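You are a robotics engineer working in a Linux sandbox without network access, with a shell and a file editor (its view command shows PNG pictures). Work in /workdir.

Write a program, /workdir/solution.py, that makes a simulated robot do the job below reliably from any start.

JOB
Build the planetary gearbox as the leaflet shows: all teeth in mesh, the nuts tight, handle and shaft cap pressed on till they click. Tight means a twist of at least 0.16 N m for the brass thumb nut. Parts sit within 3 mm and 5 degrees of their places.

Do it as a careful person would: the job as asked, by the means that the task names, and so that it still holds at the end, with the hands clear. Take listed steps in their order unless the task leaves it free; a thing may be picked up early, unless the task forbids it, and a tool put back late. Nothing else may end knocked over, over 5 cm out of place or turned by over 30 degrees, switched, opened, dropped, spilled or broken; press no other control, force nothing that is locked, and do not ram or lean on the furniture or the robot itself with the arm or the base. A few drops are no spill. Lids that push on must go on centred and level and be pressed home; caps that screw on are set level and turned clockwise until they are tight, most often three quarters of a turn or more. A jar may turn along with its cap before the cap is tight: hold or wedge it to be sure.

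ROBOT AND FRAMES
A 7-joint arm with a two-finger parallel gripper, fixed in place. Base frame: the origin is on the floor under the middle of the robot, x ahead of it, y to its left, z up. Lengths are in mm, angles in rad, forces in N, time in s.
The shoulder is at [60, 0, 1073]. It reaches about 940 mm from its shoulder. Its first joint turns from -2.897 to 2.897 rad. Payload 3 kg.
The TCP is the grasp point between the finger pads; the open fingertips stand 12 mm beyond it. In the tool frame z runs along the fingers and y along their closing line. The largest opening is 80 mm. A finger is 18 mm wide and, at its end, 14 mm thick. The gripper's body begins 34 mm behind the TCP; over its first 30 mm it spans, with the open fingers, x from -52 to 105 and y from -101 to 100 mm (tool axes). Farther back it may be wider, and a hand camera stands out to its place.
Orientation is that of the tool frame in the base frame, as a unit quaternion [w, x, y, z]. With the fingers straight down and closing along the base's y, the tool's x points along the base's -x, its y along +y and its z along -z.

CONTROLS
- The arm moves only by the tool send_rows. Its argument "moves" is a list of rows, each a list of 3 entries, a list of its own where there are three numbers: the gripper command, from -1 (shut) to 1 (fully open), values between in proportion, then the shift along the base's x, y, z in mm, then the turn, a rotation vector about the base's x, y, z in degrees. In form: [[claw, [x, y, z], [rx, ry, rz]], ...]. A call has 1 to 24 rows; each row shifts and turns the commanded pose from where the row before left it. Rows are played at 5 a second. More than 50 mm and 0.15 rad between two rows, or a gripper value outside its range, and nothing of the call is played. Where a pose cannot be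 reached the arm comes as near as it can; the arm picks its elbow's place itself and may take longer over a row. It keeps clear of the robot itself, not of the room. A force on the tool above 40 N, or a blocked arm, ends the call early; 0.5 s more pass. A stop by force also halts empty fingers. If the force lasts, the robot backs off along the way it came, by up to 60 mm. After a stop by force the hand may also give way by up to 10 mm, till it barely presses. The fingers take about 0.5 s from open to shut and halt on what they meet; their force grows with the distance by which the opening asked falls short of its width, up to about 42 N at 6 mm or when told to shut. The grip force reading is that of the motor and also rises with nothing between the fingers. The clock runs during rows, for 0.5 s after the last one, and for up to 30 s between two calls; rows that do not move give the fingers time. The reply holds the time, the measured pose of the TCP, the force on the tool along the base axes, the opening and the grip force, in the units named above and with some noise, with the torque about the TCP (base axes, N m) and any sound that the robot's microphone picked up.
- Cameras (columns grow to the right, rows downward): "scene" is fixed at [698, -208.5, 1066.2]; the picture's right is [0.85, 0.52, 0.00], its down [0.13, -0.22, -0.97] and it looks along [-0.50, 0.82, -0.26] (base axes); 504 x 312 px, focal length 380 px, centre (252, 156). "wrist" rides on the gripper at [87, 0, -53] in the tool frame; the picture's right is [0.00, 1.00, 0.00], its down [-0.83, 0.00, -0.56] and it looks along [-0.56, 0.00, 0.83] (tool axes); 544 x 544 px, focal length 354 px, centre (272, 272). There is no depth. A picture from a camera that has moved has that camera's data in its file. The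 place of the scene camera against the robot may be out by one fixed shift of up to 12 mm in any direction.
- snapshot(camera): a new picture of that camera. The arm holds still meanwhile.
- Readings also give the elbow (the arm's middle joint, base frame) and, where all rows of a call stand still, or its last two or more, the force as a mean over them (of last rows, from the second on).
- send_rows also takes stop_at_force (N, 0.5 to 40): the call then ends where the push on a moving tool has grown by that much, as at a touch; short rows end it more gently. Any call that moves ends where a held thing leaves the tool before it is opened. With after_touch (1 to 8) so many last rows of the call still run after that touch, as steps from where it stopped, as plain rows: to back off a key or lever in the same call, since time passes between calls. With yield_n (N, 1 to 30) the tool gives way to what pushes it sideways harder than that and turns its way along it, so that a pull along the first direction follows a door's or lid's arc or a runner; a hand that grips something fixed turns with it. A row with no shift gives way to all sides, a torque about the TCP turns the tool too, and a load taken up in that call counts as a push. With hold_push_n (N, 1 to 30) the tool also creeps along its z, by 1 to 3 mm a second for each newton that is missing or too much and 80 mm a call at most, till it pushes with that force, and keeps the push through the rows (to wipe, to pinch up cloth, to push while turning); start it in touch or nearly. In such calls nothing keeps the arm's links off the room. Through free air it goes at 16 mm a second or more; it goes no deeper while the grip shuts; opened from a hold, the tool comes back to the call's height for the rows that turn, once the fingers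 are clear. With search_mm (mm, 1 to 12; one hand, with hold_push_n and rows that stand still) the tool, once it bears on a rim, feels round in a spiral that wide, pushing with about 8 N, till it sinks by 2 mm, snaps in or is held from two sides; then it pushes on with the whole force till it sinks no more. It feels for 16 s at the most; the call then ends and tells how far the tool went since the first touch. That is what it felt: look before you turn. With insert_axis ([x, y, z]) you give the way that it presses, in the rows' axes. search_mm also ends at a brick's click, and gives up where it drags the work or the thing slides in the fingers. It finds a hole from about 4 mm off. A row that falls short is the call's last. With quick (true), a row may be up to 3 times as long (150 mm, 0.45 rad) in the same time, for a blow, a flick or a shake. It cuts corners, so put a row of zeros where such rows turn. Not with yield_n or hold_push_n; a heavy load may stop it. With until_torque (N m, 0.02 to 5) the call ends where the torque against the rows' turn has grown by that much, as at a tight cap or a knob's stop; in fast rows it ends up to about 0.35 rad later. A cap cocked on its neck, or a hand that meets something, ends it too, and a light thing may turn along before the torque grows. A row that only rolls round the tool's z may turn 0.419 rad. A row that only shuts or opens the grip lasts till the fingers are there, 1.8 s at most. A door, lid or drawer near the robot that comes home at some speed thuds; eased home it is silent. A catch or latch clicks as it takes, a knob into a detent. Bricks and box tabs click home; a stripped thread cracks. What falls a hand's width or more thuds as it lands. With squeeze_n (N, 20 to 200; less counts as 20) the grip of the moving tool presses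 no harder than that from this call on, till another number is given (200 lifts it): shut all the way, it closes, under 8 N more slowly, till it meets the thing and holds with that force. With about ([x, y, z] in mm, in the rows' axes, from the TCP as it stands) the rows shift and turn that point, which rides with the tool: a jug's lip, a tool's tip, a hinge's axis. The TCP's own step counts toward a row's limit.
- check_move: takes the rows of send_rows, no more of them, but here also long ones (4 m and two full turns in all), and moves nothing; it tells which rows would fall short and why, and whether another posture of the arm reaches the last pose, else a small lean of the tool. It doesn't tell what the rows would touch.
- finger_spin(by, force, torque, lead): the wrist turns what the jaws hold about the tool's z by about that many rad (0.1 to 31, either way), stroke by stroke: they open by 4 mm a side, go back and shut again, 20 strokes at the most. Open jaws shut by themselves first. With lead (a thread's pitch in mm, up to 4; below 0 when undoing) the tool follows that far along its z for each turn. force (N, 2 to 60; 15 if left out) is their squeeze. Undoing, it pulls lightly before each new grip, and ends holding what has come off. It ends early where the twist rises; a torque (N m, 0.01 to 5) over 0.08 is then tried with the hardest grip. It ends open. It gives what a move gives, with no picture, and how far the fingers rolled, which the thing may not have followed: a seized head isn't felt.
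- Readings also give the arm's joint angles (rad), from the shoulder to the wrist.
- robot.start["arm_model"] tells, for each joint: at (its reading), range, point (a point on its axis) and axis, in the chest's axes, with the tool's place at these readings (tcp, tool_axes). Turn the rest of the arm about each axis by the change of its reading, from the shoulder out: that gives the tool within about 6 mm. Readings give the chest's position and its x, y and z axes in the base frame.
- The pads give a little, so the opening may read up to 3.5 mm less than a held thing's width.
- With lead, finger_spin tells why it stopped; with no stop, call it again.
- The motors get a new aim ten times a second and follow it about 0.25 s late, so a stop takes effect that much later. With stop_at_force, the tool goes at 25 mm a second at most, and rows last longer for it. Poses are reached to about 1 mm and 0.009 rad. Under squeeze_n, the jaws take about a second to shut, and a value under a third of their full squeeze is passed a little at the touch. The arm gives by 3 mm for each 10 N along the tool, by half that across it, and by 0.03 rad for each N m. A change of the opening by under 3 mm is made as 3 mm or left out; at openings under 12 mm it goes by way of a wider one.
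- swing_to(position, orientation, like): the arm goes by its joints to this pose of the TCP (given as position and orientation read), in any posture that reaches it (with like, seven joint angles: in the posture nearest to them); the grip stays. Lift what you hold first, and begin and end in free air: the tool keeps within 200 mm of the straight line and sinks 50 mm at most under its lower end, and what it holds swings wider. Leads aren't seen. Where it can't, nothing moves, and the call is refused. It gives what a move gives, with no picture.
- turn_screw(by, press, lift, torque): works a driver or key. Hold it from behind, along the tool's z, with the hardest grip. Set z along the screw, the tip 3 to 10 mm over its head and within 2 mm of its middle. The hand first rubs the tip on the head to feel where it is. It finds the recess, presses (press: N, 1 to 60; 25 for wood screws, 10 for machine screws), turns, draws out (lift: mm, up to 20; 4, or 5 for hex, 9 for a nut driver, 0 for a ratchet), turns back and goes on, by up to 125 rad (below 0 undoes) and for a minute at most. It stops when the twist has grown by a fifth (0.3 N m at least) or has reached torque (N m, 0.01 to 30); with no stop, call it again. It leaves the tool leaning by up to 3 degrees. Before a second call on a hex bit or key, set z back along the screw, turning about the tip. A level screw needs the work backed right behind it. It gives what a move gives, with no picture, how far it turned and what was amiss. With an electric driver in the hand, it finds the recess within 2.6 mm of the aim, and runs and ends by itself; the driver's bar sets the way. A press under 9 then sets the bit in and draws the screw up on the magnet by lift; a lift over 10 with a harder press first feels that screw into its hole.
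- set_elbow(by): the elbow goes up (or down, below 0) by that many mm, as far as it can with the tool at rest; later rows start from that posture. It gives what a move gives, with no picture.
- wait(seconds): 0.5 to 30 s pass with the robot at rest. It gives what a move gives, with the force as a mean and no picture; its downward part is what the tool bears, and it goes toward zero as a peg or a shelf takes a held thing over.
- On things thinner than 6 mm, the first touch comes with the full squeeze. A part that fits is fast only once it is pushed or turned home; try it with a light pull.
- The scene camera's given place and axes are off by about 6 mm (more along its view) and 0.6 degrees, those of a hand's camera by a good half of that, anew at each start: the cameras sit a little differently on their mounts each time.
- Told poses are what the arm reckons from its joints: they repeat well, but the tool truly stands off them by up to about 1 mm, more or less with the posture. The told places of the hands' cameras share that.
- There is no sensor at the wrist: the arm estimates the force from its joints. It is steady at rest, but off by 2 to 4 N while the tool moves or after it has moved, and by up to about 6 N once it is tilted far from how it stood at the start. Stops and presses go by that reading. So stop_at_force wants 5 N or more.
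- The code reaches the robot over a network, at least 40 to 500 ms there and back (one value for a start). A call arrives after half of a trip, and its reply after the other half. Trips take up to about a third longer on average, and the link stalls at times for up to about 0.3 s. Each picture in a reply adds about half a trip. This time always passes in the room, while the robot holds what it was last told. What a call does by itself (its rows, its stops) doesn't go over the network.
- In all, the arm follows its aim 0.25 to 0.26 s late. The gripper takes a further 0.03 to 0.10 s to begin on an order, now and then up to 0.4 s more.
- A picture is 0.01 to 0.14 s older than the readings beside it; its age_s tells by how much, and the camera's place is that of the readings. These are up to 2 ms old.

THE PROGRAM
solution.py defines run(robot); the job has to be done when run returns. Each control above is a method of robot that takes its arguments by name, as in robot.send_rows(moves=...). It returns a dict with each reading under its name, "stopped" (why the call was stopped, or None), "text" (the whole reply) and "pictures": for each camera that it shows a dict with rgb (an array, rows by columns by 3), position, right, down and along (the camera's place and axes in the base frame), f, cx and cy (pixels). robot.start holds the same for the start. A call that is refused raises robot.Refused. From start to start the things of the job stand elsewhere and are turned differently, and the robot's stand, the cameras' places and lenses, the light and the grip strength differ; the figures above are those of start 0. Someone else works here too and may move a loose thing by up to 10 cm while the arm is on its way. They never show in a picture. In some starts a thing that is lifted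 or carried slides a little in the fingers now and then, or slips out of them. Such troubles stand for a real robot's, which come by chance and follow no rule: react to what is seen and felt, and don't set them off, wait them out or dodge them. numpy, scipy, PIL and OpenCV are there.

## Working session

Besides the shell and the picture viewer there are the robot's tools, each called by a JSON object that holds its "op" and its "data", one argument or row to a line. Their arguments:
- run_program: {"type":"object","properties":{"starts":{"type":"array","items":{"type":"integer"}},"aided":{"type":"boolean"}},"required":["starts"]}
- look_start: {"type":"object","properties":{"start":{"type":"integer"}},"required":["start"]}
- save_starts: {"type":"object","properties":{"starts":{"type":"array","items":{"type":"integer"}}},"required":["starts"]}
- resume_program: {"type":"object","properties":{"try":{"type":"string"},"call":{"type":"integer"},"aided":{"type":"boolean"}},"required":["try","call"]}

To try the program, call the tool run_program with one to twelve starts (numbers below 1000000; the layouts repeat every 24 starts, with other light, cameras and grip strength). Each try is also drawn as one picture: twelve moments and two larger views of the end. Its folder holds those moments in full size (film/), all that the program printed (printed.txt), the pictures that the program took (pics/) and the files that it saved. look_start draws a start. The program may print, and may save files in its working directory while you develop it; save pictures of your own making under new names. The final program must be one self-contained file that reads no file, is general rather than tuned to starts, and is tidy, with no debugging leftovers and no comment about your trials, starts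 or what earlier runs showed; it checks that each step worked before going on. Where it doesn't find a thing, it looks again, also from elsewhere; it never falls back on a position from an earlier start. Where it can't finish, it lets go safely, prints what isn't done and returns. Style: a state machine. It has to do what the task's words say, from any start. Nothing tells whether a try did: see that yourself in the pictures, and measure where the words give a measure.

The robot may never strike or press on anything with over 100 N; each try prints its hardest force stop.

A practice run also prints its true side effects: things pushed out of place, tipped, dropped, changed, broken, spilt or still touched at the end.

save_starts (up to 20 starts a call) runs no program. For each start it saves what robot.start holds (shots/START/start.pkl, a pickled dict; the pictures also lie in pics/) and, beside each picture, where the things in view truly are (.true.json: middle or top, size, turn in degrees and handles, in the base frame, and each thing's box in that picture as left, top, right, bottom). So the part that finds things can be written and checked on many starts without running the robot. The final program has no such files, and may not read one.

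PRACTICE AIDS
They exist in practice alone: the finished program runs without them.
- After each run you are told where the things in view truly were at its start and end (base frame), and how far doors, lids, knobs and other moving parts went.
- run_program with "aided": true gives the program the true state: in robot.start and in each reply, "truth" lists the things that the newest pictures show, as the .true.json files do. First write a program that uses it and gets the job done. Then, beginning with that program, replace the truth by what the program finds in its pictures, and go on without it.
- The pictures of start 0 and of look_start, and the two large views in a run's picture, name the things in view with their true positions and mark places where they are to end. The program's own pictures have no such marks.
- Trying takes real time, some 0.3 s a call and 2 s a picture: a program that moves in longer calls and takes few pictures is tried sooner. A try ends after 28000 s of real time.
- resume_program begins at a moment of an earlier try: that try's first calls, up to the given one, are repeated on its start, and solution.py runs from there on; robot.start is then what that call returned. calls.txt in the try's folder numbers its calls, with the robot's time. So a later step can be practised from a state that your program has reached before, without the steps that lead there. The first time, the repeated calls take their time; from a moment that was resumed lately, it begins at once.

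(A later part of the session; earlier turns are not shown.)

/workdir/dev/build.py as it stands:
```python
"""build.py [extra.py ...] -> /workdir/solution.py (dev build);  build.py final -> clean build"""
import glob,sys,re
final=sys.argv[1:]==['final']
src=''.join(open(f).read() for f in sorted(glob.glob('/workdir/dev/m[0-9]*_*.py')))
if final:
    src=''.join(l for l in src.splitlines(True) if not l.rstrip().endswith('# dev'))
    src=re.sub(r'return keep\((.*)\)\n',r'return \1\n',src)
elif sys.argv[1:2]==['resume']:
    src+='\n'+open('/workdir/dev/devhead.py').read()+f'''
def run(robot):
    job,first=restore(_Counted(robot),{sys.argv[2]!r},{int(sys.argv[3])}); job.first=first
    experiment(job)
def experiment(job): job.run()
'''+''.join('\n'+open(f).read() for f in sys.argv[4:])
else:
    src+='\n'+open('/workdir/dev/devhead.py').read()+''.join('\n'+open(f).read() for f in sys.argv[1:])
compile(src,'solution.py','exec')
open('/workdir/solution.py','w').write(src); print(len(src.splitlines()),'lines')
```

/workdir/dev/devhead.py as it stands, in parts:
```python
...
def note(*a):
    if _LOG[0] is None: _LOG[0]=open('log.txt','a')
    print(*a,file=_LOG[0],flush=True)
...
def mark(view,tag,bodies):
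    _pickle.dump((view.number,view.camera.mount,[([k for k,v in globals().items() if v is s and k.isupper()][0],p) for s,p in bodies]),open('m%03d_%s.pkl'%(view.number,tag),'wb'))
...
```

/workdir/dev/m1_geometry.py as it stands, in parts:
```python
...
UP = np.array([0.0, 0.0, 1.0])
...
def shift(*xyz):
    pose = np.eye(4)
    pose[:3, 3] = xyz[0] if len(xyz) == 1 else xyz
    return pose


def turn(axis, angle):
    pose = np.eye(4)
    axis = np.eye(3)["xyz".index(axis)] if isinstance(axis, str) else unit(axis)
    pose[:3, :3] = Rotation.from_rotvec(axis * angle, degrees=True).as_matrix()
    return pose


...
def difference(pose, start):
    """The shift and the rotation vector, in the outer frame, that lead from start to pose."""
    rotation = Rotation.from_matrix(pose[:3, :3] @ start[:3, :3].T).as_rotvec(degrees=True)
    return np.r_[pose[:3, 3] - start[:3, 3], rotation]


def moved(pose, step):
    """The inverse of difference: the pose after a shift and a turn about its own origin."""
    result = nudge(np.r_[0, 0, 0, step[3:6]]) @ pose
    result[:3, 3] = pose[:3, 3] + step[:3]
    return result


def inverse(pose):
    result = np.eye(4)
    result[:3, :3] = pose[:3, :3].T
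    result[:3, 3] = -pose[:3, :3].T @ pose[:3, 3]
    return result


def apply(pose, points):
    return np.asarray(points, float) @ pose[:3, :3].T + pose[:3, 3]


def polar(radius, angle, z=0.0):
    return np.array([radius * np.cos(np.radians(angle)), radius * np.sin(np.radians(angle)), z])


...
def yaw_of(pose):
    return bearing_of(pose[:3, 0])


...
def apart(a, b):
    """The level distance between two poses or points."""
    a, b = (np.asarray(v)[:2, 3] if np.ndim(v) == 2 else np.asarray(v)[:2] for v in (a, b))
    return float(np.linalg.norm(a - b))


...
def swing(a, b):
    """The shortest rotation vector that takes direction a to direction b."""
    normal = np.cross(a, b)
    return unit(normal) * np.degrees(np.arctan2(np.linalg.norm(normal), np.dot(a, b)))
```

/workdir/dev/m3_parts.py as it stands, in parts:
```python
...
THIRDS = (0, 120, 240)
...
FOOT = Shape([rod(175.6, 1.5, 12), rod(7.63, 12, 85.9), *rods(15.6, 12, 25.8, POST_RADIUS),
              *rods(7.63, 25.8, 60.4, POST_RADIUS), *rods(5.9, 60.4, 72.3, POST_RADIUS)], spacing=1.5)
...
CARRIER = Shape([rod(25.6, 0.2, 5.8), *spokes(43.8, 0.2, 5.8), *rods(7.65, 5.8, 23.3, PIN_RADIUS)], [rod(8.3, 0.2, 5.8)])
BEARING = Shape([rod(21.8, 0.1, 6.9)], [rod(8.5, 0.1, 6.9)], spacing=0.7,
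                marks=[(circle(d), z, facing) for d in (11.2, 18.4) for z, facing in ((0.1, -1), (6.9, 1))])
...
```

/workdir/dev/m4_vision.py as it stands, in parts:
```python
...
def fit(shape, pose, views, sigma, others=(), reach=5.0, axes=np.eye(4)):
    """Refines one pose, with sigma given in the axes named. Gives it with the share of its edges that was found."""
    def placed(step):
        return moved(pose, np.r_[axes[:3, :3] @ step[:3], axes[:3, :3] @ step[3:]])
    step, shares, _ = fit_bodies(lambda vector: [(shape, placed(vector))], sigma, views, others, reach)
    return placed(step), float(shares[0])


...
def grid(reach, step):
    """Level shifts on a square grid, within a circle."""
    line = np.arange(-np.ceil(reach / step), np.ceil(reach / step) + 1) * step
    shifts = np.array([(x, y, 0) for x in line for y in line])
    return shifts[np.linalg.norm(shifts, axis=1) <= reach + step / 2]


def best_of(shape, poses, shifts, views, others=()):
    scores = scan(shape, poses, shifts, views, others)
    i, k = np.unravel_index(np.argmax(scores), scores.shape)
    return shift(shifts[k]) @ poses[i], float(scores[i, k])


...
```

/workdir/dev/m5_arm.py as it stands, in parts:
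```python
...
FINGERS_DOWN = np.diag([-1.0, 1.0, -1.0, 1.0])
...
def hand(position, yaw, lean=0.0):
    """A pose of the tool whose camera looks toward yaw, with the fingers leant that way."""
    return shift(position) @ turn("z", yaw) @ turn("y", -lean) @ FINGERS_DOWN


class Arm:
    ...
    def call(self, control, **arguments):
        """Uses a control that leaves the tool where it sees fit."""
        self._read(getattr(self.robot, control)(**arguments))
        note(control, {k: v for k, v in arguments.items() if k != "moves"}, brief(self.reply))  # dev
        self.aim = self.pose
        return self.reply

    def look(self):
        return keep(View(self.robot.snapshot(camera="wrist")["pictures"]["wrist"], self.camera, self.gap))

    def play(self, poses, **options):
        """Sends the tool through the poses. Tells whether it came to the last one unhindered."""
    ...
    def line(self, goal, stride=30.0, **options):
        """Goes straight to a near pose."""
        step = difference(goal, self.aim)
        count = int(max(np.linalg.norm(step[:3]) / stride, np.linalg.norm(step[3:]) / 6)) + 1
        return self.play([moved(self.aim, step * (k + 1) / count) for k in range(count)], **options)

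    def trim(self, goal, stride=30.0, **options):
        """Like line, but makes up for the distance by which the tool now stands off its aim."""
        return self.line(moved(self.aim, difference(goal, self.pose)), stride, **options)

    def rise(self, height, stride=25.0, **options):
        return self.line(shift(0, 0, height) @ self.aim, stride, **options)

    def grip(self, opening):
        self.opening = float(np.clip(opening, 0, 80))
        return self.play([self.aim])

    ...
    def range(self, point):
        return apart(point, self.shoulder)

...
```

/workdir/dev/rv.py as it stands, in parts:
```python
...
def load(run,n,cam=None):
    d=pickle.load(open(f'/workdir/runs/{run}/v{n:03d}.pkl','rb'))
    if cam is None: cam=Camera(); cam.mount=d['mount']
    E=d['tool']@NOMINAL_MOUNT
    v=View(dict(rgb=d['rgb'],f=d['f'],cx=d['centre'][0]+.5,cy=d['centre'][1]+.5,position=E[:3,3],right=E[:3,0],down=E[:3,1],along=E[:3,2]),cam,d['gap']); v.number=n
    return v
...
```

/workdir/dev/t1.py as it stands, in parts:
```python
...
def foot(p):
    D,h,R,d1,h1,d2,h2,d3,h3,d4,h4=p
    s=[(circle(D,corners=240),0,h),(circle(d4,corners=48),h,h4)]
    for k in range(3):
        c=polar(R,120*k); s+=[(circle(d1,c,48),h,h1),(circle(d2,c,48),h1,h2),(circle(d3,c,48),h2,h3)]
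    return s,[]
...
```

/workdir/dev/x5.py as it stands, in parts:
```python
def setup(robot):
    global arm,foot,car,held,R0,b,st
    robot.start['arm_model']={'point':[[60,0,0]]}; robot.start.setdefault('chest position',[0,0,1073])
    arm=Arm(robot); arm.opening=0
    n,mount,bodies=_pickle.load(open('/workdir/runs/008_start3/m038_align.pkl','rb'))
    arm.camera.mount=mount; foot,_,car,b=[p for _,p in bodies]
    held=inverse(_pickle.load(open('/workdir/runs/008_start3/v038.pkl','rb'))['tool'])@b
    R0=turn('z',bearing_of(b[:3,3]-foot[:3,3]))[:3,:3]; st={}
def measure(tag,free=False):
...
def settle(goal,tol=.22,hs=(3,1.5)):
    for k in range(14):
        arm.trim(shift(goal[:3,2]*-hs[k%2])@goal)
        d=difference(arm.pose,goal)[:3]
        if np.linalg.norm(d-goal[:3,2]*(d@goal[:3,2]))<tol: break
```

View /workdir/pics/a.png

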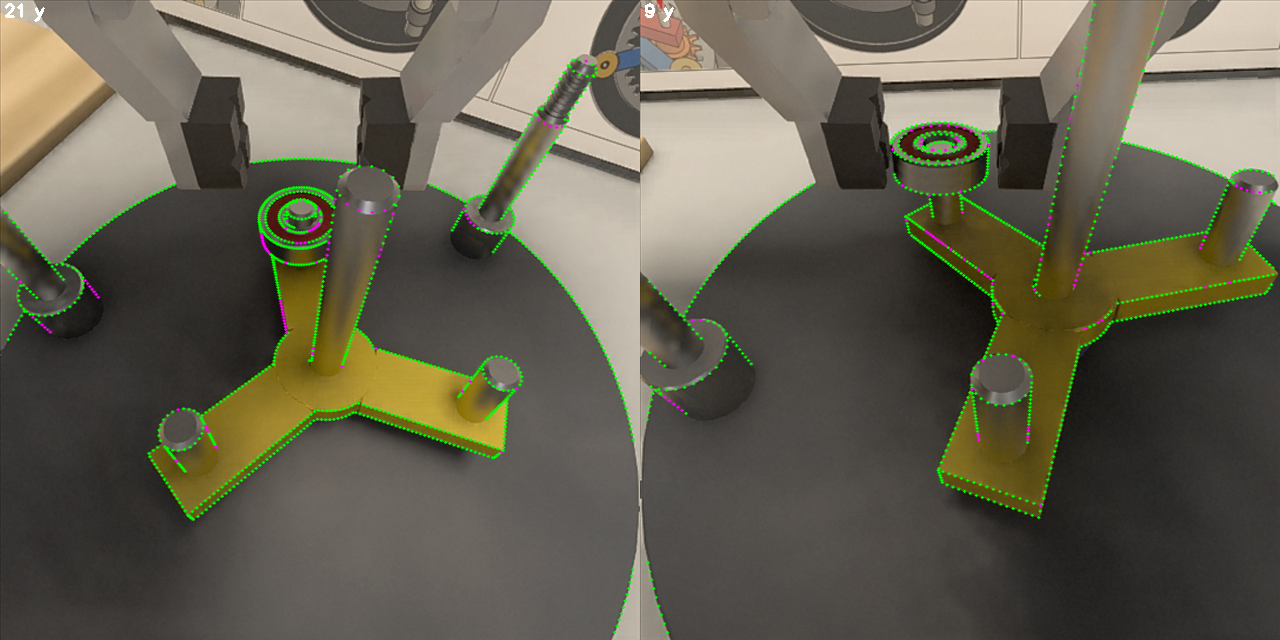

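```bash
cd /workdir; grep -n "=====\|VIEW" runs/008_start3/log.txt | awk '{printf "%s ", $0} END {print ""}' | sed 's/[0-9]*:=====/\n/g' | cut -c1-120 | sed -n 20,75p; ls runs/003_start0 | head -50
```

```text
 take carrier 133.7 
 carry carrier 136.2 
 search carrier 138.3 209:VIEW 28 212:VIEW 29 215:VIEW 30 
 choose carrier 149.0 
 approach carrier 149.0 224:VIEW 31 230:VIEW 32 
 take carrier 157.8 
 carry carrier 160.3 
 align carrier 164.1 243:VIEW 33 
 lower carrier 166.0 
 release carrier 172.2 
 retreat carrier 173.5 
 check carrier 176.7 265:VIEW 34 
 choose bearing 176.7 
 approach bearing 176.7 275:VIEW 35 281:VIEW 36 
 take bearing 186.5 
 carry bearing 188.9 
 align bearing 193.4 294:VIEW 37 
 align bearing 197.5 303:VIEW 38 
 lower bearing 198.6 
 back_off bearing 204.2 
 align bearing 205.6 321:VIEW 39 
 lower bearing 206.7 
 back_off bearing 212.5 
 align bearing 214.0 339:VIEW 40 
 lower bearing 215.5 
 back_off bearing 220.7 
 align bearing 222.2 358:VIEW 41 
 lower bearing 224.9 
 back_off bearing 235.3 
 set_down bearing 236.7 
 search bearing 239.9 389:VIEW 42 392:VIEW 43 395:VIEW 44 
 choose bearing 248.0 
 approach bearing 248.0 406:VIEW 45 412:VIEW 46 
 take bearing 257.6 
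 carry bearing 260.0 
 align bearing 263.4 425:VIEW 47 
 align bearing 266.7 434:VIEW 48 
 lower bearing 267.9 
 back_off bearing 273.7 
 align bearing 275.1 452:VIEW 49 
 lower bearing 276.2 
 back_off bearing 281.5 
 align bearing 282.9 470:VIEW 50 476:VIEW 51 479:VIEW 52 
 carry bearing 288.9 
 align bearing 291.0 485:VIEW 53 
 align bearing 294.6 495:VIEW 54 
 lower bearing 297.6 
 back_off bearing 302.0 
 align bearing 303.4 517:VIEW 55 
 lower bearing 306.2 
 back_off bearing 314.9 
 set_down bearing 316.3 
 choose bearing 324.9 
 approach bearing 324.9 556:VIEW 56 562:VIEW 57 
 take bearing 334.8 
 carry bearing 337.2 
calls.txt
film
film.png
pics
printed.txt
snap001.pkl
snap002.pkl
snap003.pkl
snap004.pkl
snap005.pkl
snap006.pkl
snap007.pkl
snap008.pkl
snap009.pkl
snap010.pkl
snap011.pkl
snap012.pkl
snap013.pkl
snap014.pkl
snap015.pkl
snap016.pkl
snap017.pkl
snap018.pkl
snap019.pkl
snap020.pkl
snap021.pkl
snap022.pkl
snap023.pkl
snap024.pkl
snap025.pkl
snap026.pkl
snap027.pkl
snap028.pkl
snap029.pkl
snap030.pkl
snap031.pkl
snap032.pkl
snap033.pkl
snap034.pkl
snap035.pkl
snap036.pkl
snap037.pkl
snap038.pkl
snap039.pkl
snap040.pkl
snap041.pkl
snap042.pkl
snap043.pkl
snap044.pkl
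snap045.pkl
```

```bash
cd /workdir; python - <<'E'
import pickle,cv2,numpy as np
ims=[]
for r,n in (('008_start3',35),('008_start3',36),('008_start3',45),('008_start3',38)):
    d=pickle.load(open(f'runs/{r}/v{n:03d}.pkl','rb'))
    im=d['rgb'][220:480,142:402]
    im=(255*(im/255.)**.7).astype(np.uint8)
    ims.append(cv2.resize(im,(600,600),interpolation=cv2.INTER_CUBIC)[::-1,::-1])
cv2.imwrite('pics/a.png',np.vstack([np.hstack(ims[:2]),np.hstack(ims[2:])])[...,::-1])
E
```

```text
(no output)
```

View /workdir/pics/a.png

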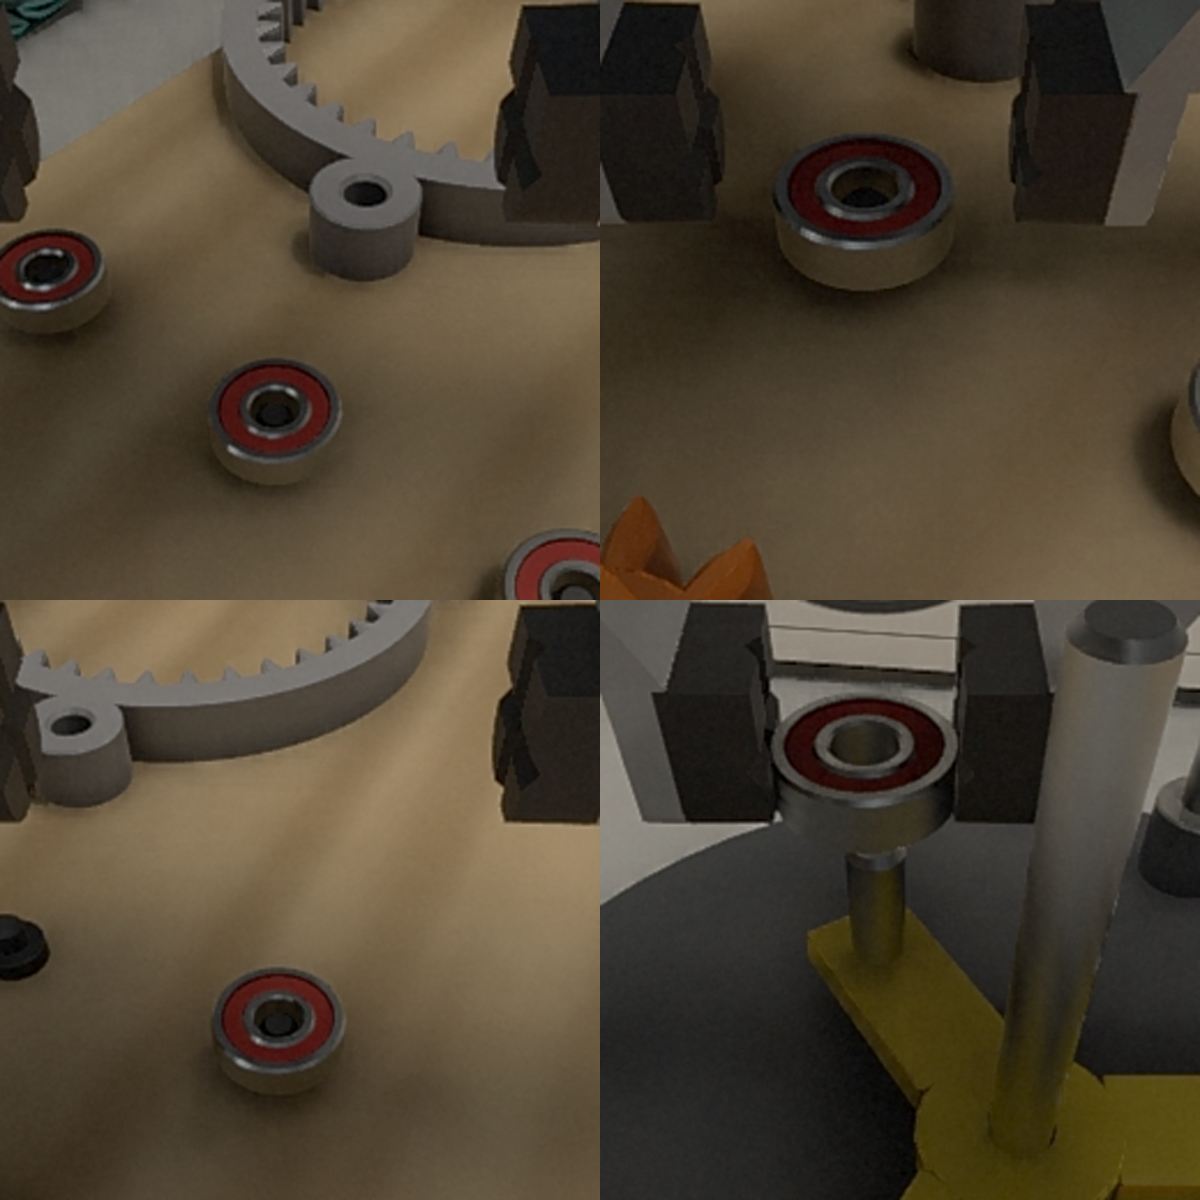

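```bash
cd /workdir; tail -32 runs/014_start3/solution.py
```

```text
    job.__dict__.update(d); CALLS[0]=call; VIEWS[:]=[0]*views
    return job,getattr(job,name)
def run(robot):
    Job(_Counted(robot)).run()

def run(robot):
    robot.start['arm_model']={'point':[[60,0,0]]}; robot.start.setdefault('chest position',[0,0,1073])
    arm=Arm(robot); arm.opening=0
    n,mount,bodies=_pickle.load(open('/workdir/runs/008_start3/m038_align.pkl','rb'))
    arm.camera.mount=mount; foot,_,car,b=[p for _,p in bodies]
    held=inverse(_pickle.load(open('/workdir/runs/008_start3/v038.pkl','rb'))['tool'])@b
    def measure(tag):
        v=arm.look(); B=v.tool@held
        f,s=fit(FOOT,foot,[v],[1,1,.4,.05,.05,1],[(CARRIER,car),(BEARING,B)],4)
        B,s2=fit(BEARING,B,[v],[1,1,3,3,3,.01],[(FOOT,f)],6)
        pin=apply(f,[0,0,86])
        note('M',tag,'foot',difference(f,foot)[:3].round(2),round(s,2),'bearing-top',(B[:3,3]-pin).round(2),'tilt',swing(UP,B[:3,2]).round(1),round(s2,2),arm.force, 'tool-aim',difference(arm.pose,arm.aim)[:3])
        mark(v,'x',[(FOOT,f),(BEARING,B)])
        return pin,B
    arm.rise(50,15); arm.line(shift(apply(foot,[0,0,92])-apply(arm.pose@held,[0,0,0]))@arm.aim)
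    pin,B=measure('start')
    goal=moved(shift(pin-B[:3,3])@B,np.r_[0,0,0,swing(B[:3,2],UP)])@inverse(inverse(arm.pose)@B)
    for k in range(12):
        arm.trim(shift(0,0,3 if k%2 else 1.5)@goal)
        if apart(arm.pose,goal)<0.25: break
    measure('hover %d'%k)
    z0=arm.aim[2,3]+goal[2,3]-arm.pose[2,3]
    for z in (0,-1.5,-3,-4.5,-6,-8,-10):
        arm.line(shift(0,0,z0+z-arm.aim[2,3])@arm.aim); measure(z)
        if arm.force[2]>22: break
    arm.grip(26); measure('open')
    arm.rise(25,10); arm.look()
```

```bash
cd /workdir; cat > dev/x6.py <<'E'
def run(robot):
    setup(robot)
    def m(tag):
        v=arm.look(); B=v.tool@held
        f,s=fit(FOOT,foot,[v],[1,1,.4,.05,.05,1],[(CARRIER,car),(BEARING,B)],4)
        B,_=best_of(BEARING,[B],np.outer(np.arange(-12,8,.5),UP),[v],[(FOOT,f)])
        B,s2=fit(BEARING,B,[v],[1,1,3,3,3,.01],[(FOOT,f)],4)
        pin=apply(f,[0,0,86])
        note('M',tag,'foot',difference(f,foot)[:3].round(2),round(s,2),'bearing-top',(B[:3,3]-pin).round(2),'tilt',swing(UP,B[:3,2]).round(1),round(s2,2),arm.force,arm.reply['ft_torque'], 'slid',(inverse(v.tool)@B)[:3,3]-held[:3,3])
        mark(v,'x',[(FOOT,f),(BEARING,B)])
        return pin,B
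    arm.rise(50,15); arm.line(shift(apply(foot,[0,0,92])-apply(arm.pose@held,[0,0,0]))@arm.aim)
    pin,B=m('start')
    goal=moved(shift(pin-B[:3,3])@B,np.r_[0,0,0,swing(B[:3,2],UP)])@inverse(inverse(arm.pose)@B)
    settle(goal,.3); m('hover')
    arm.line(shift(0,0,goal[2,3]-1.2-arm.pose[2,3])@arm.aim,1.5); m('low')
    still=[[-1,[0,0,0],[0,0,0]]]
    for f in (6,10,10,14,14,18,22):
        arm.call('send_rows',moves=still*8,hold_push_n=f,yield_n=1); pin,B=m(f)
        if B[2,3]<pin[2]-14: break
    for k in range(3):
        arm.call('send_rows',moves=still*5,yield_n=1); m('relax')
        arm.rise(-2,1); m('down')
    arm.grip(26); m('open')
    arm.rise(15,10); m('up')
E
python dev/build.py dev/x5.py dev/x6.py
```

```text
1962 lines
```

{"op": "resume_program", "data": {
  "try": "008_start3",
  "call": 117
}}

```text
start 3: the program ran to its end; ended at 235 s after 37 calls; force stops 0; side effects: none; picture: runs/019_start3/film.png
truly, at the start (base frame, mm): gearbox foot middle [491.0, 598.0, 783.0], turned 53.0 degrees; thrust collar middle [248.0, 583.0, 752.0], turned 166.0 degrees; planet carrier middle [368.0, 705.0, 760.0], turned 122.0 degrees; ring gear middle [256.0, 844.0, 755.0], turned 145.0 degrees; planet bearing middle [158.0, 780.0, 755.0], turned -45.0 degrees; planet gear middle [91.0, 747.0, 760.0], turned -19.0 degrees; planet bearing middle [197.0, 741.0, 755.0], turned -45.0 degrees; planet gear middle [168.0, 677.0, 760.0], turned -45.0 degrees; planet bearing middle [235.0, 702.0, 755.0], turned -45.0 degrees; planet gear middle [221.0, 624.0, 760.0], turned -45.0 degrees; sun gear middle [675.0, 543.0, 773.0], turned 140.0 degrees; gearbox bridge middle [731.0, 402.0, 758.0], turned -41.0 degrees; spacer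 sleeve middle [552.0, 335.0, 755.0], turned -135.0 degrees; spacer sleeve middle [591.0, 459.0, 755.0], turned 74.0 degrees; spacer sleeve middle [497.0, 394.0, 755.0], turned 125.0 degrees; gearbox crank middle [668.0, 287.0, 760.0], turned -41.0 degrees
truly, at the end (base frame, mm): gearbox foot middle [491.0, 598.0, 783.0], turned 53.0 degrees; thrust collar middle [490.0, 598.0, 756.0], turned -5.0 degrees; planet carrier middle [497.0, 594.0, 772.0], turned 53.0 degrees; ring gear middle [256.0, 844.0, 755.0], turned 145.0 degrees; planet gear middle [91.0, 747.0, 760.0], turned -19.0 degrees; planet bearing middle [491.0, 598.0, 814.0], turned -81.0 degrees; planet gear middle [168.0, 677.0, 760.0], turned -45.0 degrees; planet bearing middle [235.0, 702.0, 755.0], turned -45.0 degrees; planet gear middle [221.0, 624.0, 760.0], turned -45.0 degrees; sun gear middle [675.0, 543.0, 773.0], turned 140.0 degrees; gearbox bridge middle [731.0, 402.0, 758.0], turned -41.0 degrees; spacer sleeve middle [552.0, 335.0, 755.0], turned -135.0 degrees; spacer sleeve middle [591.0, 459.0, 755.0], turned 74.0 degrees; spacer sleeve middle [497.0, 394.0, 755.0], turned 125.0 degrees; gearbox crank middle [668.0, 287.0, 760.0], turned -41.0 degrees; brass thumb nut middle [493.0, 310.0, 754.0], turned -149.0 degrees
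```

```bash
cd /workdir; grep -v "miss\|VIEW" runs/019_start3/log.txt | tail -32 | cut -c1-250
```

```text
send_rows {} t203.7 p[489.5, 597.1, 836.5] F[-0.4, -0.7, 1.4] T[0.06, 0.11, 0.03] gap20.8 q7 0.15 
M low foot [-0.07  0.03 -0.19] 0.82 bearing-top [-0.06  0.13 -0.99] tilt [-0.1  0.   0. ] 0.76 [-0.4 -0.7  1.4] [0.06, 0.11, 0.03] slid [-0.18  0.02  0.12]
send_rows {'hold_push_n': 6, 'yield_n': 1} t206.2 p[489.5, 597.3, 836.0] F[1.3, 0.7, 6.1] T[0.12, 0.08, -0.01] gap20.8 q7 0.16 mean force: [0.31, -0.95, 5.39]
M 6 foot [-0.25 -0.18 -0.09] 0.78 bearing-top [ 0.07  0.38 -1.52] tilt [-0.4 -0.4  0. ] 0.76 [1.3 0.7 6.1] [0.12, 0.08, -0.01] slid [-0.17  0.01  0.12]
send_rows {'hold_push_n': 10, 'yield_n': 1} t208.7 p[489.9, 597.4, 834.2] F[0.0, 1.2, 8.8] T[-0.11, 0.07, -0.07] gap20.8 q7 0.16 mean force: [-0.9, -0.59, 8.66]
M 10 foot [-0.08 -0.03 -0.21] 0.76 bearing-top [ 0.23  0.26 -3.1 ] tilt [-1.  -0.4  0. ] 0.73 [0.  1.2 8.8] [-0.11, 0.07, -0.07] slid [-0.12  0.03  0.07]
send_rows {'hold_push_n': 10, 'yield_n': 1} t211.2 p[489.9, 597.4, 834.2] F[-0.5, 0.4, 10.5] T[-0.1, 0.07, -0.09] gap20.8 q7 0.16 mean force: [-0.4, 0.57, 10.07]
M 10 foot [-0.07 -0.02 -0.27] 0.77 bearing-top [ 0.21  0.3  -3.12] tilt [-1.  -0.4  0. ] 0.73 [-0.5  0.4 10.5] [-0.1, 0.07, -0.09] slid [-0.14  0.03  0.08]
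send_rows {'hold_push_n': 14, 'yield_n': 1} t213.6 p[489.9, 597.6, 833.3] F[-0.9, 0.6, 13.6] T[-0.2, 0.08, -0.07] gap20.7 q7 0.16 mean force: [-0.79, 0.33, 13.23]
M 14 foot [-0.04  0.22 -0.32] 0.79 bearing-top [ 0.28  0.42 -3.66] tilt [-1.1 -0.1  0. ] 0.75 [-0.9  0.6 13.6] [-0.2, 0.08, -0.07] slid [-0.03  0.08 -0.49]
send_rows {'hold_push_n': 14, 'yield_n': 1} t216.1 p[489.9, 597.5, 833.0] F[-1.4, 2.3, 13.7] T[-0.24, 0.04, -0.06] gap20.7 q7 0.16 mean force: [-0.91, 1.97, 13.66]
M 14 foot [-0.04  0.21 -0.28] 0.8 bearing-top [ 0.33  0.61 -3.78] tilt [-1.1 -0.1  0. ] 0.74 [-1.4  2.3 13.7] [-0.24, 0.04, -0.06] slid [-0.16  0.09 -0.52]
send_rows {'hold_push_n': 18, 'yield_n': 1} t218.6 p[490.4, 597.7, 831.1] F[-0.5, 0.4, 19.2] T[-0.1, 0.12, 0.06] gap20.7 q7 0.15 mean force: [-0.91, 0.99, 17.21]
M 18 foot [-0.11  0.16 -0.14] 0.79 bearing-top [ 0.31  0.34 -4.94] tilt [-1.2  0.4  0. ] 0.72 [-0.5  0.4 19.2] [-0.1, 0.12, 0.06] slid [ 0.05  0.06 -1.08]
send_rows {'hold_push_n': 22, 'yield_n': 1} t221.1 p[490.3, 597.6, 826.3] F[-1.2, -0.1, 18.4] T[0.0, -0.03, -0.01] gap20.7 q7 0.15 mean force: [-1.34, 0.28, 19.03]
M 22 foot [-0.19 -0.03 -0.21] 0.79 bearing-top [ 0.24  0.35 -8.88] tilt [-1.7  0.9  0. ] 0.73 [-1.2 -0.1 18.4] [0.0, -0.03, -0.01] slid [ 0.28  0.05 -1.93]
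send_rows {'yield_n': 1} t222.9 p[490.3, 597.6, 826.2] F[-1.3, -0.1, 18.4] T[0.02, -0.02, -0.01] gap20.5 q7 0.15 mean force: [-1.26, -0.16, 18.42]
M relax foot [-0.18  0.03 -0.3 ] 0.75 bearing-top [ 0.16  0.16 -8.89] tilt [-1.7  1.   0. ] 0.73 [-1.3 -0.1 18.4] [0.02, -0.02, -0.01] slid [ 0.4   0.06 -2.04]
send_rows {} t224.4 p[490.3, 597.7, 824.1] F[-0.4, 0.3, 18.3] T[-0.04, 0.05, -0.03] gap20.5 q7 0.15 
M down foot [-0.25 -0.01 -0.26] 0.78 bearing-top [  0.28   0.33 -10.98] tilt [-1.4  0.8  0. ] 0.76 [-0.4  0.3 18.3] [-0.04, 0.05, -0.03] slid [ 0.23  0.07 -2.12]
send_rows {'yield_n': 1} t226.3 p[490.3, 597.7, 824.1] F[-0.4, 0.3, 18.3] T[-0.07, 0.04, -0.02] gap20.5 q7 0.15 mean force: [-0.4, 0.3, 18.26]
M relax foot [-0.25 -0.01 -0.25] 0.78 bearing-top [  0.29   0.32 -10.98] tilt [-1.4  0.8  0. ] 0.76 [-0.4  0.3 18.3] [-0.07, 0.04, -0.02] slid [ 0.23  0.07 -2.13]
send_rows {} t227.8 p[490.3, 597.7, 821.6] F[-0.6, 0.7, 17.4] T[-0.08, -0.03, -0.07] gap20.5 q7 0.16 
M down foot [-0.29  0.35 -0.39] 0.79 bearing-top [  0.33   0.44 -13.64] tilt [-1.3  0.8  0. ] 0.78 [-0.6  0.7 17.4] [-0.08, -0.03, -0.07] slid [ 0.21  0.08 -2.15]
send_rows {'yield_n': 1} t229.7 p[490.3, 597.7, 821.6] F[-0.5, 0.8, 17.3] T[-0.09, -0.01, -0.06] gap20.5 q7 0.16 mean force: [-0.55, 0.78, 17.32]
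M relax foot [-0.29  0.35 -0.37] 0.79 bearing-top [  0.32   0.41 -13.63] tilt [-1.3  0.8  0. ] 0.77 [-0.5  0.8 17.3] [-0.09, -0.01, -0.06] slid [ 0.23  0.07 -2.17]
send_rows {} t231.2 p[490.1, 597.6, 819.7] F[-0.1, 4.0, 16.3] T[-0.13, -0.04, -0.08] gap20.5 q7 0.15 
M down foot [-0.15 -0.05 -0.07] 0.78 bearing-top [  0.18   0.22 -15.5 ] tilt [-1.4  0.7  0. ] 0.76 [-0.1  4.  16.3] [-0.13, -0.04, -0.08] slid [ 0.37  0.06 -2.28]
send_rows {} t233.2 p[490.1, 597.6, 819.6] F[0.1, 2.5, -0.3] T[-0.14, -0.06, -0.07] gap25.6 q7 0.15 mean force: [0.24, 2.52, -0.26]
M open foot [-0.13 -0.04 -0.08] 0.76 bearing-top [  0.16  -0.02 -15.49] tilt [-1.6  0.8  0. ] 0.79 [ 0.1  2.5 -0.3] [-0.14, -0.06, -0.07] slid [ 0.49 -0.03 -2.34]
send_rows {} t234.5 p[489.4, 594.7, 823.4] F[-0.5, 1.1, 1.9] T[-0.1, 0.01, -0.19] gap25.6 q7 0.15 
M up foot [-0.06  0.1  -0.34] 0.78 bearing-top [ -0.07  -0.25 -15.37] tilt [-2.1  1.5  0. ] 0.72 [-0.5  1.1  1.9] [-0.1, 0.01, -0.19] slid [-1.93  0.91  1.64]
```

```bash
cd /workdir
cat > dev/x6.py <<'E'
def full(tag,th,depth):
    v=arm.look()
    cs=[T(a)@turn_about(foot,z)@car for a in np.arange(-2,15,1.5) for z in (-6,-3,0,3,6)]
    B=T(th)@shift(0,0,-depth)@st['top']
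    c,_=best_of(CARRIER,cs,grid(.5,.5),[v],[(FOOT,foot),(BEARING,B)])
    c,s=fit(CARRIER,c,[v],[1,1,1,2,2,3],[(FOOT,foot),(BEARING,B)],3)
    k=np.argmin([apart(apply(c,polar(36,a,24)),b) for a in THIRDS]); pin=c@shift(polar(36,THIRDS[k],24))
    B,_=best_of(BEARING,[pin],np.outer(np.arange(-19,0,.5),pin[:3,2]),[v],[(FOOT,foot),(CARRIER,c)])
    B,s2=fit(BEARING,B,[v],[1,1,2,3,3,.01],[(FOOT,foot),(CARRIER,c)],4)
    note('M',tag,'carrier',(R0.T@difference(c,car)[:3]).round(1),(R0.T@difference(c,car)[3:]).round(1),round(s,2),'b-pin',(inverse(pin)@B)[:3,3].round(1),'tilt',(R0.T@swing(UP,B[:3,2])).round(1),round(s2,2),'tool',(R0.T@swing(UP,-arm.pose[:3,2])).round(1),'F',(R0.T@arm.force).round(1),'T',(R0.T@arm.reply['ft_torque']).round(2),'tip',(inverse(T(13.2)@st['top'])@arm.pose@shift(0,0,12))[:3,3].round(1))
    mark(v,'x',[(FOOT,foot),(CARRIER,c),(BEARING,B)])
def turn_about(p,a): return shift(p[:3,3])@turn('z',a)@shift(-p[:3,3])
def T(a):
    F=shift(foot[:3,3]); F[:3,:3]=R0; F=F@shift(11,0,24)
    return F@turn('y',a)@inverse(F)
def run(robot):
    setup(robot)
    pin,B=measure('start')
    top=shift(pin[:3,3]); top[:3,:3]=R0; st['top']=top
    goal=moved(shift(pin[:3,3]-B[:3,3])@B,np.r_[0,0,0,swing(B[:3,2],UP)])@inverse(held)
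    goal=turn_about(pin,-10)@goal
    note('psi',yaw_of(inverse(top)@goal))
    arm.line(shift(0,0,4)@goal)
    settle(goal,.5); pin,B=measure('hover')
    arm.line(shift(0,0,goal[2,3]-1.8-arm.pose[2,3])@arm.aim,1.5); full('low',0,2)
    off=shift(arm.aim[:3,3]-arm.pose[:3,3])
    arm.play([off@T(a)@shift(0,0,-1.8-a/13)@goal for a in np.linspace(0,13.2,7)[1:]]); full('tipped',13,2.5)
    still=[[-1,[0,0,0],[0,0,0]]]
    for f in (12,17,17):
        arm.call('send_rows',moves=still*8,hold_push_n=f,yield_n=2); full(f,13,4)
    arm.grip(32); full('open',8,5)
    tool=T(13.2)@top@hand([0,0,0],yaw_of(inverse(top)@goal@FINGERS_DOWN))@shift(0,0,-12)
    arm.trim(tool@shift(0,0,-14),5); arm.grip(12); arm.trim(tool@shift(0,0,-10),5); full('over',8,5)
    still=[[12/40-1,[0,0,0],[0,0,0]]]
    for f in (10,24,24,24,28):
        arm.call('send_rows',moves=still*12,hold_push_n=f,yield_n=2); full(f,13,12)
    arm.line(arm.pose@shift(0,0,-2.5)); full('back',13,18)
    arm.grip(0); full('grip',13,18)
    start=arm.pose
    arm.play([T(a-13.2)@start for a in np.linspace(13.2,0,7)[1:]]); full('level',0,18)
    arm.grip(16); full('open',0,18)
    arm.rise(30,10); arm.grip(60); full('up',0,18)
E
python dev/build.py dev/x5.py dev/x6.py
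```

```text
1979 lines
```

{"op": "resume_program", "data": {
  "try": "008_start3",
  "call": 117
}}

```text
start 3: the program ran to its end; ended at 247 s after 41 calls; force stops 0; side effects: none; picture: runs/020_start3/film.png
truly, at the start (base frame, mm): gearbox foot middle [491.0, 598.0, 783.0], turned 53.0 degrees; thrust collar middle [248.0, 583.0, 752.0], turned 166.0 degrees; planet carrier middle [368.0, 705.0, 760.0], turned 122.0 degrees; ring gear middle [256.0, 844.0, 755.0], turned 145.0 degrees; planet bearing middle [158.0, 780.0, 755.0], turned -45.0 degrees; planet gear middle [91.0, 747.0, 760.0], turned -19.0 degrees; planet bearing middle [197.0, 741.0, 755.0], turned -45.0 degrees; planet gear middle [168.0, 677.0, 760.0], turned -45.0 degrees; planet bearing middle [235.0, 702.0, 755.0], turned -45.0 degrees; planet gear middle [221.0, 624.0, 760.0], turned -45.0 degrees; sun gear middle [675.0, 543.0, 773.0], turned 140.0 degrees; gearbox bridge middle [731.0, 402.0, 758.0], turned -41.0 degrees; spacer sleeve middle [552.0, 335.0, 755.0], turned -135.0 degrees; spacer sleeve middle [591.0, 459.0, 755.0], turned 74.0 degrees; spacer sleeve middle [497.0, 394.0, 755.0], turned 125.0 degrees; gearbox crank middle [668.0, 287.0, 760.0], turned -41.0 degrees
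truly, at the end (base frame, mm): gearbox foot middle [491.0, 598.0, 783.0], turned 53.0 degrees; planet carrier middle [497.0, 593.0, 772.0], turned 53.0 degrees; ring gear middle [256.0, 844.0, 755.0], turned 145.0 degrees; planet gear middle [91.0, 747.0, 760.0], turned -19.0 degrees; planet bearing middle [495.0, 633.0, 781.0], turned -92.0 degrees; planet gear middle [168.0, 677.0, 760.0], turned -45.0 degrees; planet bearing middle [235.0, 702.0, 755.0], turned -45.0 degrees; planet gear middle [221.0, 624.0, 760.0], turned -45.0 degrees; sun gear middle [675.0, 543.0, 773.0], turned 140.0 degrees; gearbox bridge middle [731.0, 402.0, 758.0], turned -41.0 degrees; spacer sleeve middle [552.0, 335.0, 755.0], turned -135.0 degrees; spacer sleeve middle [591.0, 459.0, 755.0], turned 74.0 degrees; spacer sleeve middle [497.0, 394.0, 755.0], turned 125.0 degrees; gearbox crank middle [668.0, 287.0, 760.0], turned -41.0 degrees; brass thumb nut middle [493.0, 310.0, 754.0], turned -149.0 degrees; brass thumb nut middle [565.0, 378.0, 754.0], turned -145.0 degrees
```

```bash
cd /workdir; grep  "^M\|psi\|stop" runs/020_start3/log.txt | cut -c1-250; cat runs/020_start3/printed.txt | tail
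```

```text
M start carrier [-0.1  0.   0.2] [-0.1 -0.2  0.1] 0.73 b-pin [ 0.09 -0.14  4.37] tilt [0.2 0.3 0. ] 0.73 F [-0.2  1.5  1.7] defl [0. 0. 0.]
psi 139.71765630009438
M hover carrier [0.1 0.3 0.1] [-0.1 -0.2  0.1] 0.71 b-pin [ 0.34 -0.53  2.52] tilt [-0.1 -0.3  0. ] 0.74 F [ 0.2  0.4 -0.7] defl [ 0.3  0.1 -0. ]
M low carrier [-0.5  0.2  0.5] [-0.2  0.8 -0.4] 0.68 b-pin [-0.1 -0.6 -1.6] tilt [-0.1 -0.3  0. ] 0.74 tool [-1.3 -1.7  0. ] F [ 0.8 -0.2  1.2] T [0.22 0.12 0.03] tip [-5.6 -0.3  3.5]
M tipped carrier [-0.7  0.7  2. ] [-0.3 10.8 -0.6] 0.76 b-pin [ 0.4 -0.3 -2. ] tilt [-0.6 11.3  0. ] 0.75 tool [-1.5 10.3  0. ] F [ 2.6 -0.1  3. ] T [-0.1   0.02 -0.13] tip [-0.9  0.2 -0.4]
M 12 carrier [-0.8  0.6  2.6] [ 0.3 13.4 -1.3] 0.76 b-pin [ 0.4 -0.2 -3.8] tilt [-0.3 10.9  0. ] 0.74 tool [-1.2  9.9  0. ] F [ 2.6  0.4 10.9] T [ 0.02 -0.16 -0.18] tip [-0.2 -0.3 -3.6]
M 17 carrier [-0.9  0.5  2.6] [ 0.2 13.6 -1.7] 0.71 b-pin [ 0.5 -0.2 -5.7] tilt [-0.  10.7  0. ] 0.75 tool [-1.1  9.6  0. ] F [ 1.3  1.  16.2] T [-0.05 -0.12 -0.07] tip [ 0.1 -0.5 -6.9]
M 17 carrier [-1.   0.5  2.6] [ 0.3 13.6 -2. ] 0.69 b-pin [ 0.5 -0.2 -5.8] tilt [-0. 11.  0.] 0.75 tool [-1.1  9.6  0. ] F [ 0.9  1.1 16.8] T [-0.05 -0.1  -0.08] tip [ 0.2 -0.8 -7.3]
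M open carrier [-0.6  0.6  1.6] [-0.3  7.2 -3.6] 0.75 b-pin [ 0.4 -0.1 -6. ] tilt [-0.4  6.   0. ] 0.71 tool [-1.1  9.6  0. ] F [-0.   0.1 -0.3] T [ 0.07 -0.11 -0.15] tip [-0.1 -0.8 -6.9]
M over carrier [-0.3  0.6  1.9] [-1.3  6.3 -0.3] 0.71 b-pin [ 0.4 -0.2 -5.6] tilt [-1.6  8.2  0. ] 0.66 tool [-0.7 10.8  0. ] F [-0.4  0.8  0.7] T [-0.1  -0.11 -0.08] tip [ -2.4   1.4 -12.1]
M 10 carrier [-0.9  0.7  2.5] [-0.3 13.3 -0.5] 0.69 b-pin [ 0.4 -0.3 -5.7] tilt [-1.3  8.8  0. ] 0.7 tool [-0.9 10.3  0. ] F [2.2 1.1 9.6] T [ 0.   -0.13 -0.04] tip [ -0.7   1.  -16.1]
M 24 carrier [-0.6  0.5  2.3] [-0.  13.  -0.9] 0.7 b-pin [ 0.3 -0.2 -7.5] tilt [-0.3 12.7  0. ] 0.62 tool [-1.8 10.7  0. ] F [ 2.4  2.  24.2] T [-0.24 -0.08  0.03] tip [ -0.6   0.3 -17.8]
M 24 carrier [-0.6  0.5  2.2] [-0.  13.  -0.9] 0.7 b-pin [ 0.3 -0.2 -7.4] tilt [-0.3 12.7  0. ] 0.62 tool [-1.9 10.7  0. ] F [ 3.7  1.4 23.7] T [-0.26 -0.08  0.03] tip [ -0.6   0.3 -17.8]
M 24 carrier [-0.7  0.4  2.3] [-0.  12.9 -0.9] 0.71 b-pin [ 0.4 -0.2 -7.5] tilt [-0.2 12.6  0. ] 0.63 tool [-1.9 10.7  0. ] F [ 3.   1.7 25.2] T [-0.25 -0.06  0.05] tip [ -0.6   0.4 -17.8]
M 28 carrier [-0.8  0.7  2.3] [-0.  12.9 -0.9] 0.7 b-pin [ 0.4 -0.2 -7.2] tilt [-1.8 11.3  0. ] 0.73 tool [-2.3 10.9  0. ] F [ 8.3 -0.9 25. ] T [-0.2  -0.07  0.01] tip [ -0.7   0.3 -17.9]
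M back carrier [-1.   0.7  2.4] [-0.1 12.9 -0.7] 0.71 b-pin [ 0.4 -0.2 -7.2] tilt [-1.7 11.4  0. ] 0.73 tool [-2.3 11.   0. ] F [13.6 -1.9 19.2] T [-0.09  0.14  0.11] tip [ -0.7   0.5 -18. ]
M grip carrier [-1.   0.7  2.4] [-0.1 12.9 -0.7] 0.71 b-pin [ 0.3 -0.2 -7.2] tilt [-1.7 11.4  0. ] 0.73 tool [-2.2 11.1  0. ] F [11.3 -0.8 20.1] T [-0.12  0.11  0.12] tip [ -0.7   0.6 -18. ]
M level carrier [-0.3  0.4  0.1] [1.5 2.6 0.5] 0.62 b-pin [ 0.6 -0.9 -7.6] tilt [-0.8  1.9  0. ] 0.61 tool [-2.2 -1.   0. ] F [ 8.6  0.6 22.2] T [-0.15  0.61 -0.22] tip [ -1.3   0.5 -13.9]
M open carrier [-0.2  0.5  0.5] [1.2 2.7 0.4] 0.62 b-pin [ 0.4 -0.7 -7.4] tilt [-0.6  1.9  0. ] 0.61 tool [-2.1 -0.9  0. ] F [0.5 0.4 3.3] T [-0.09 -0.02 -0.08] tip [ -1.2   0.5 -13.4]
M up carrier [-0.7  0.5  0.4] [-0.1 -0.1  0.2] 0.64 b-pin [ 0.2 -0.5 -6.8] tilt [-0.2  7.3  0. ] 0.69 tool [-1.3 -1.4  0. ] F [ 0.3 -1.1  1. ] T [ 0.13 -0.03 -0.22] tip [-8.1  2.3 -3.7]
```

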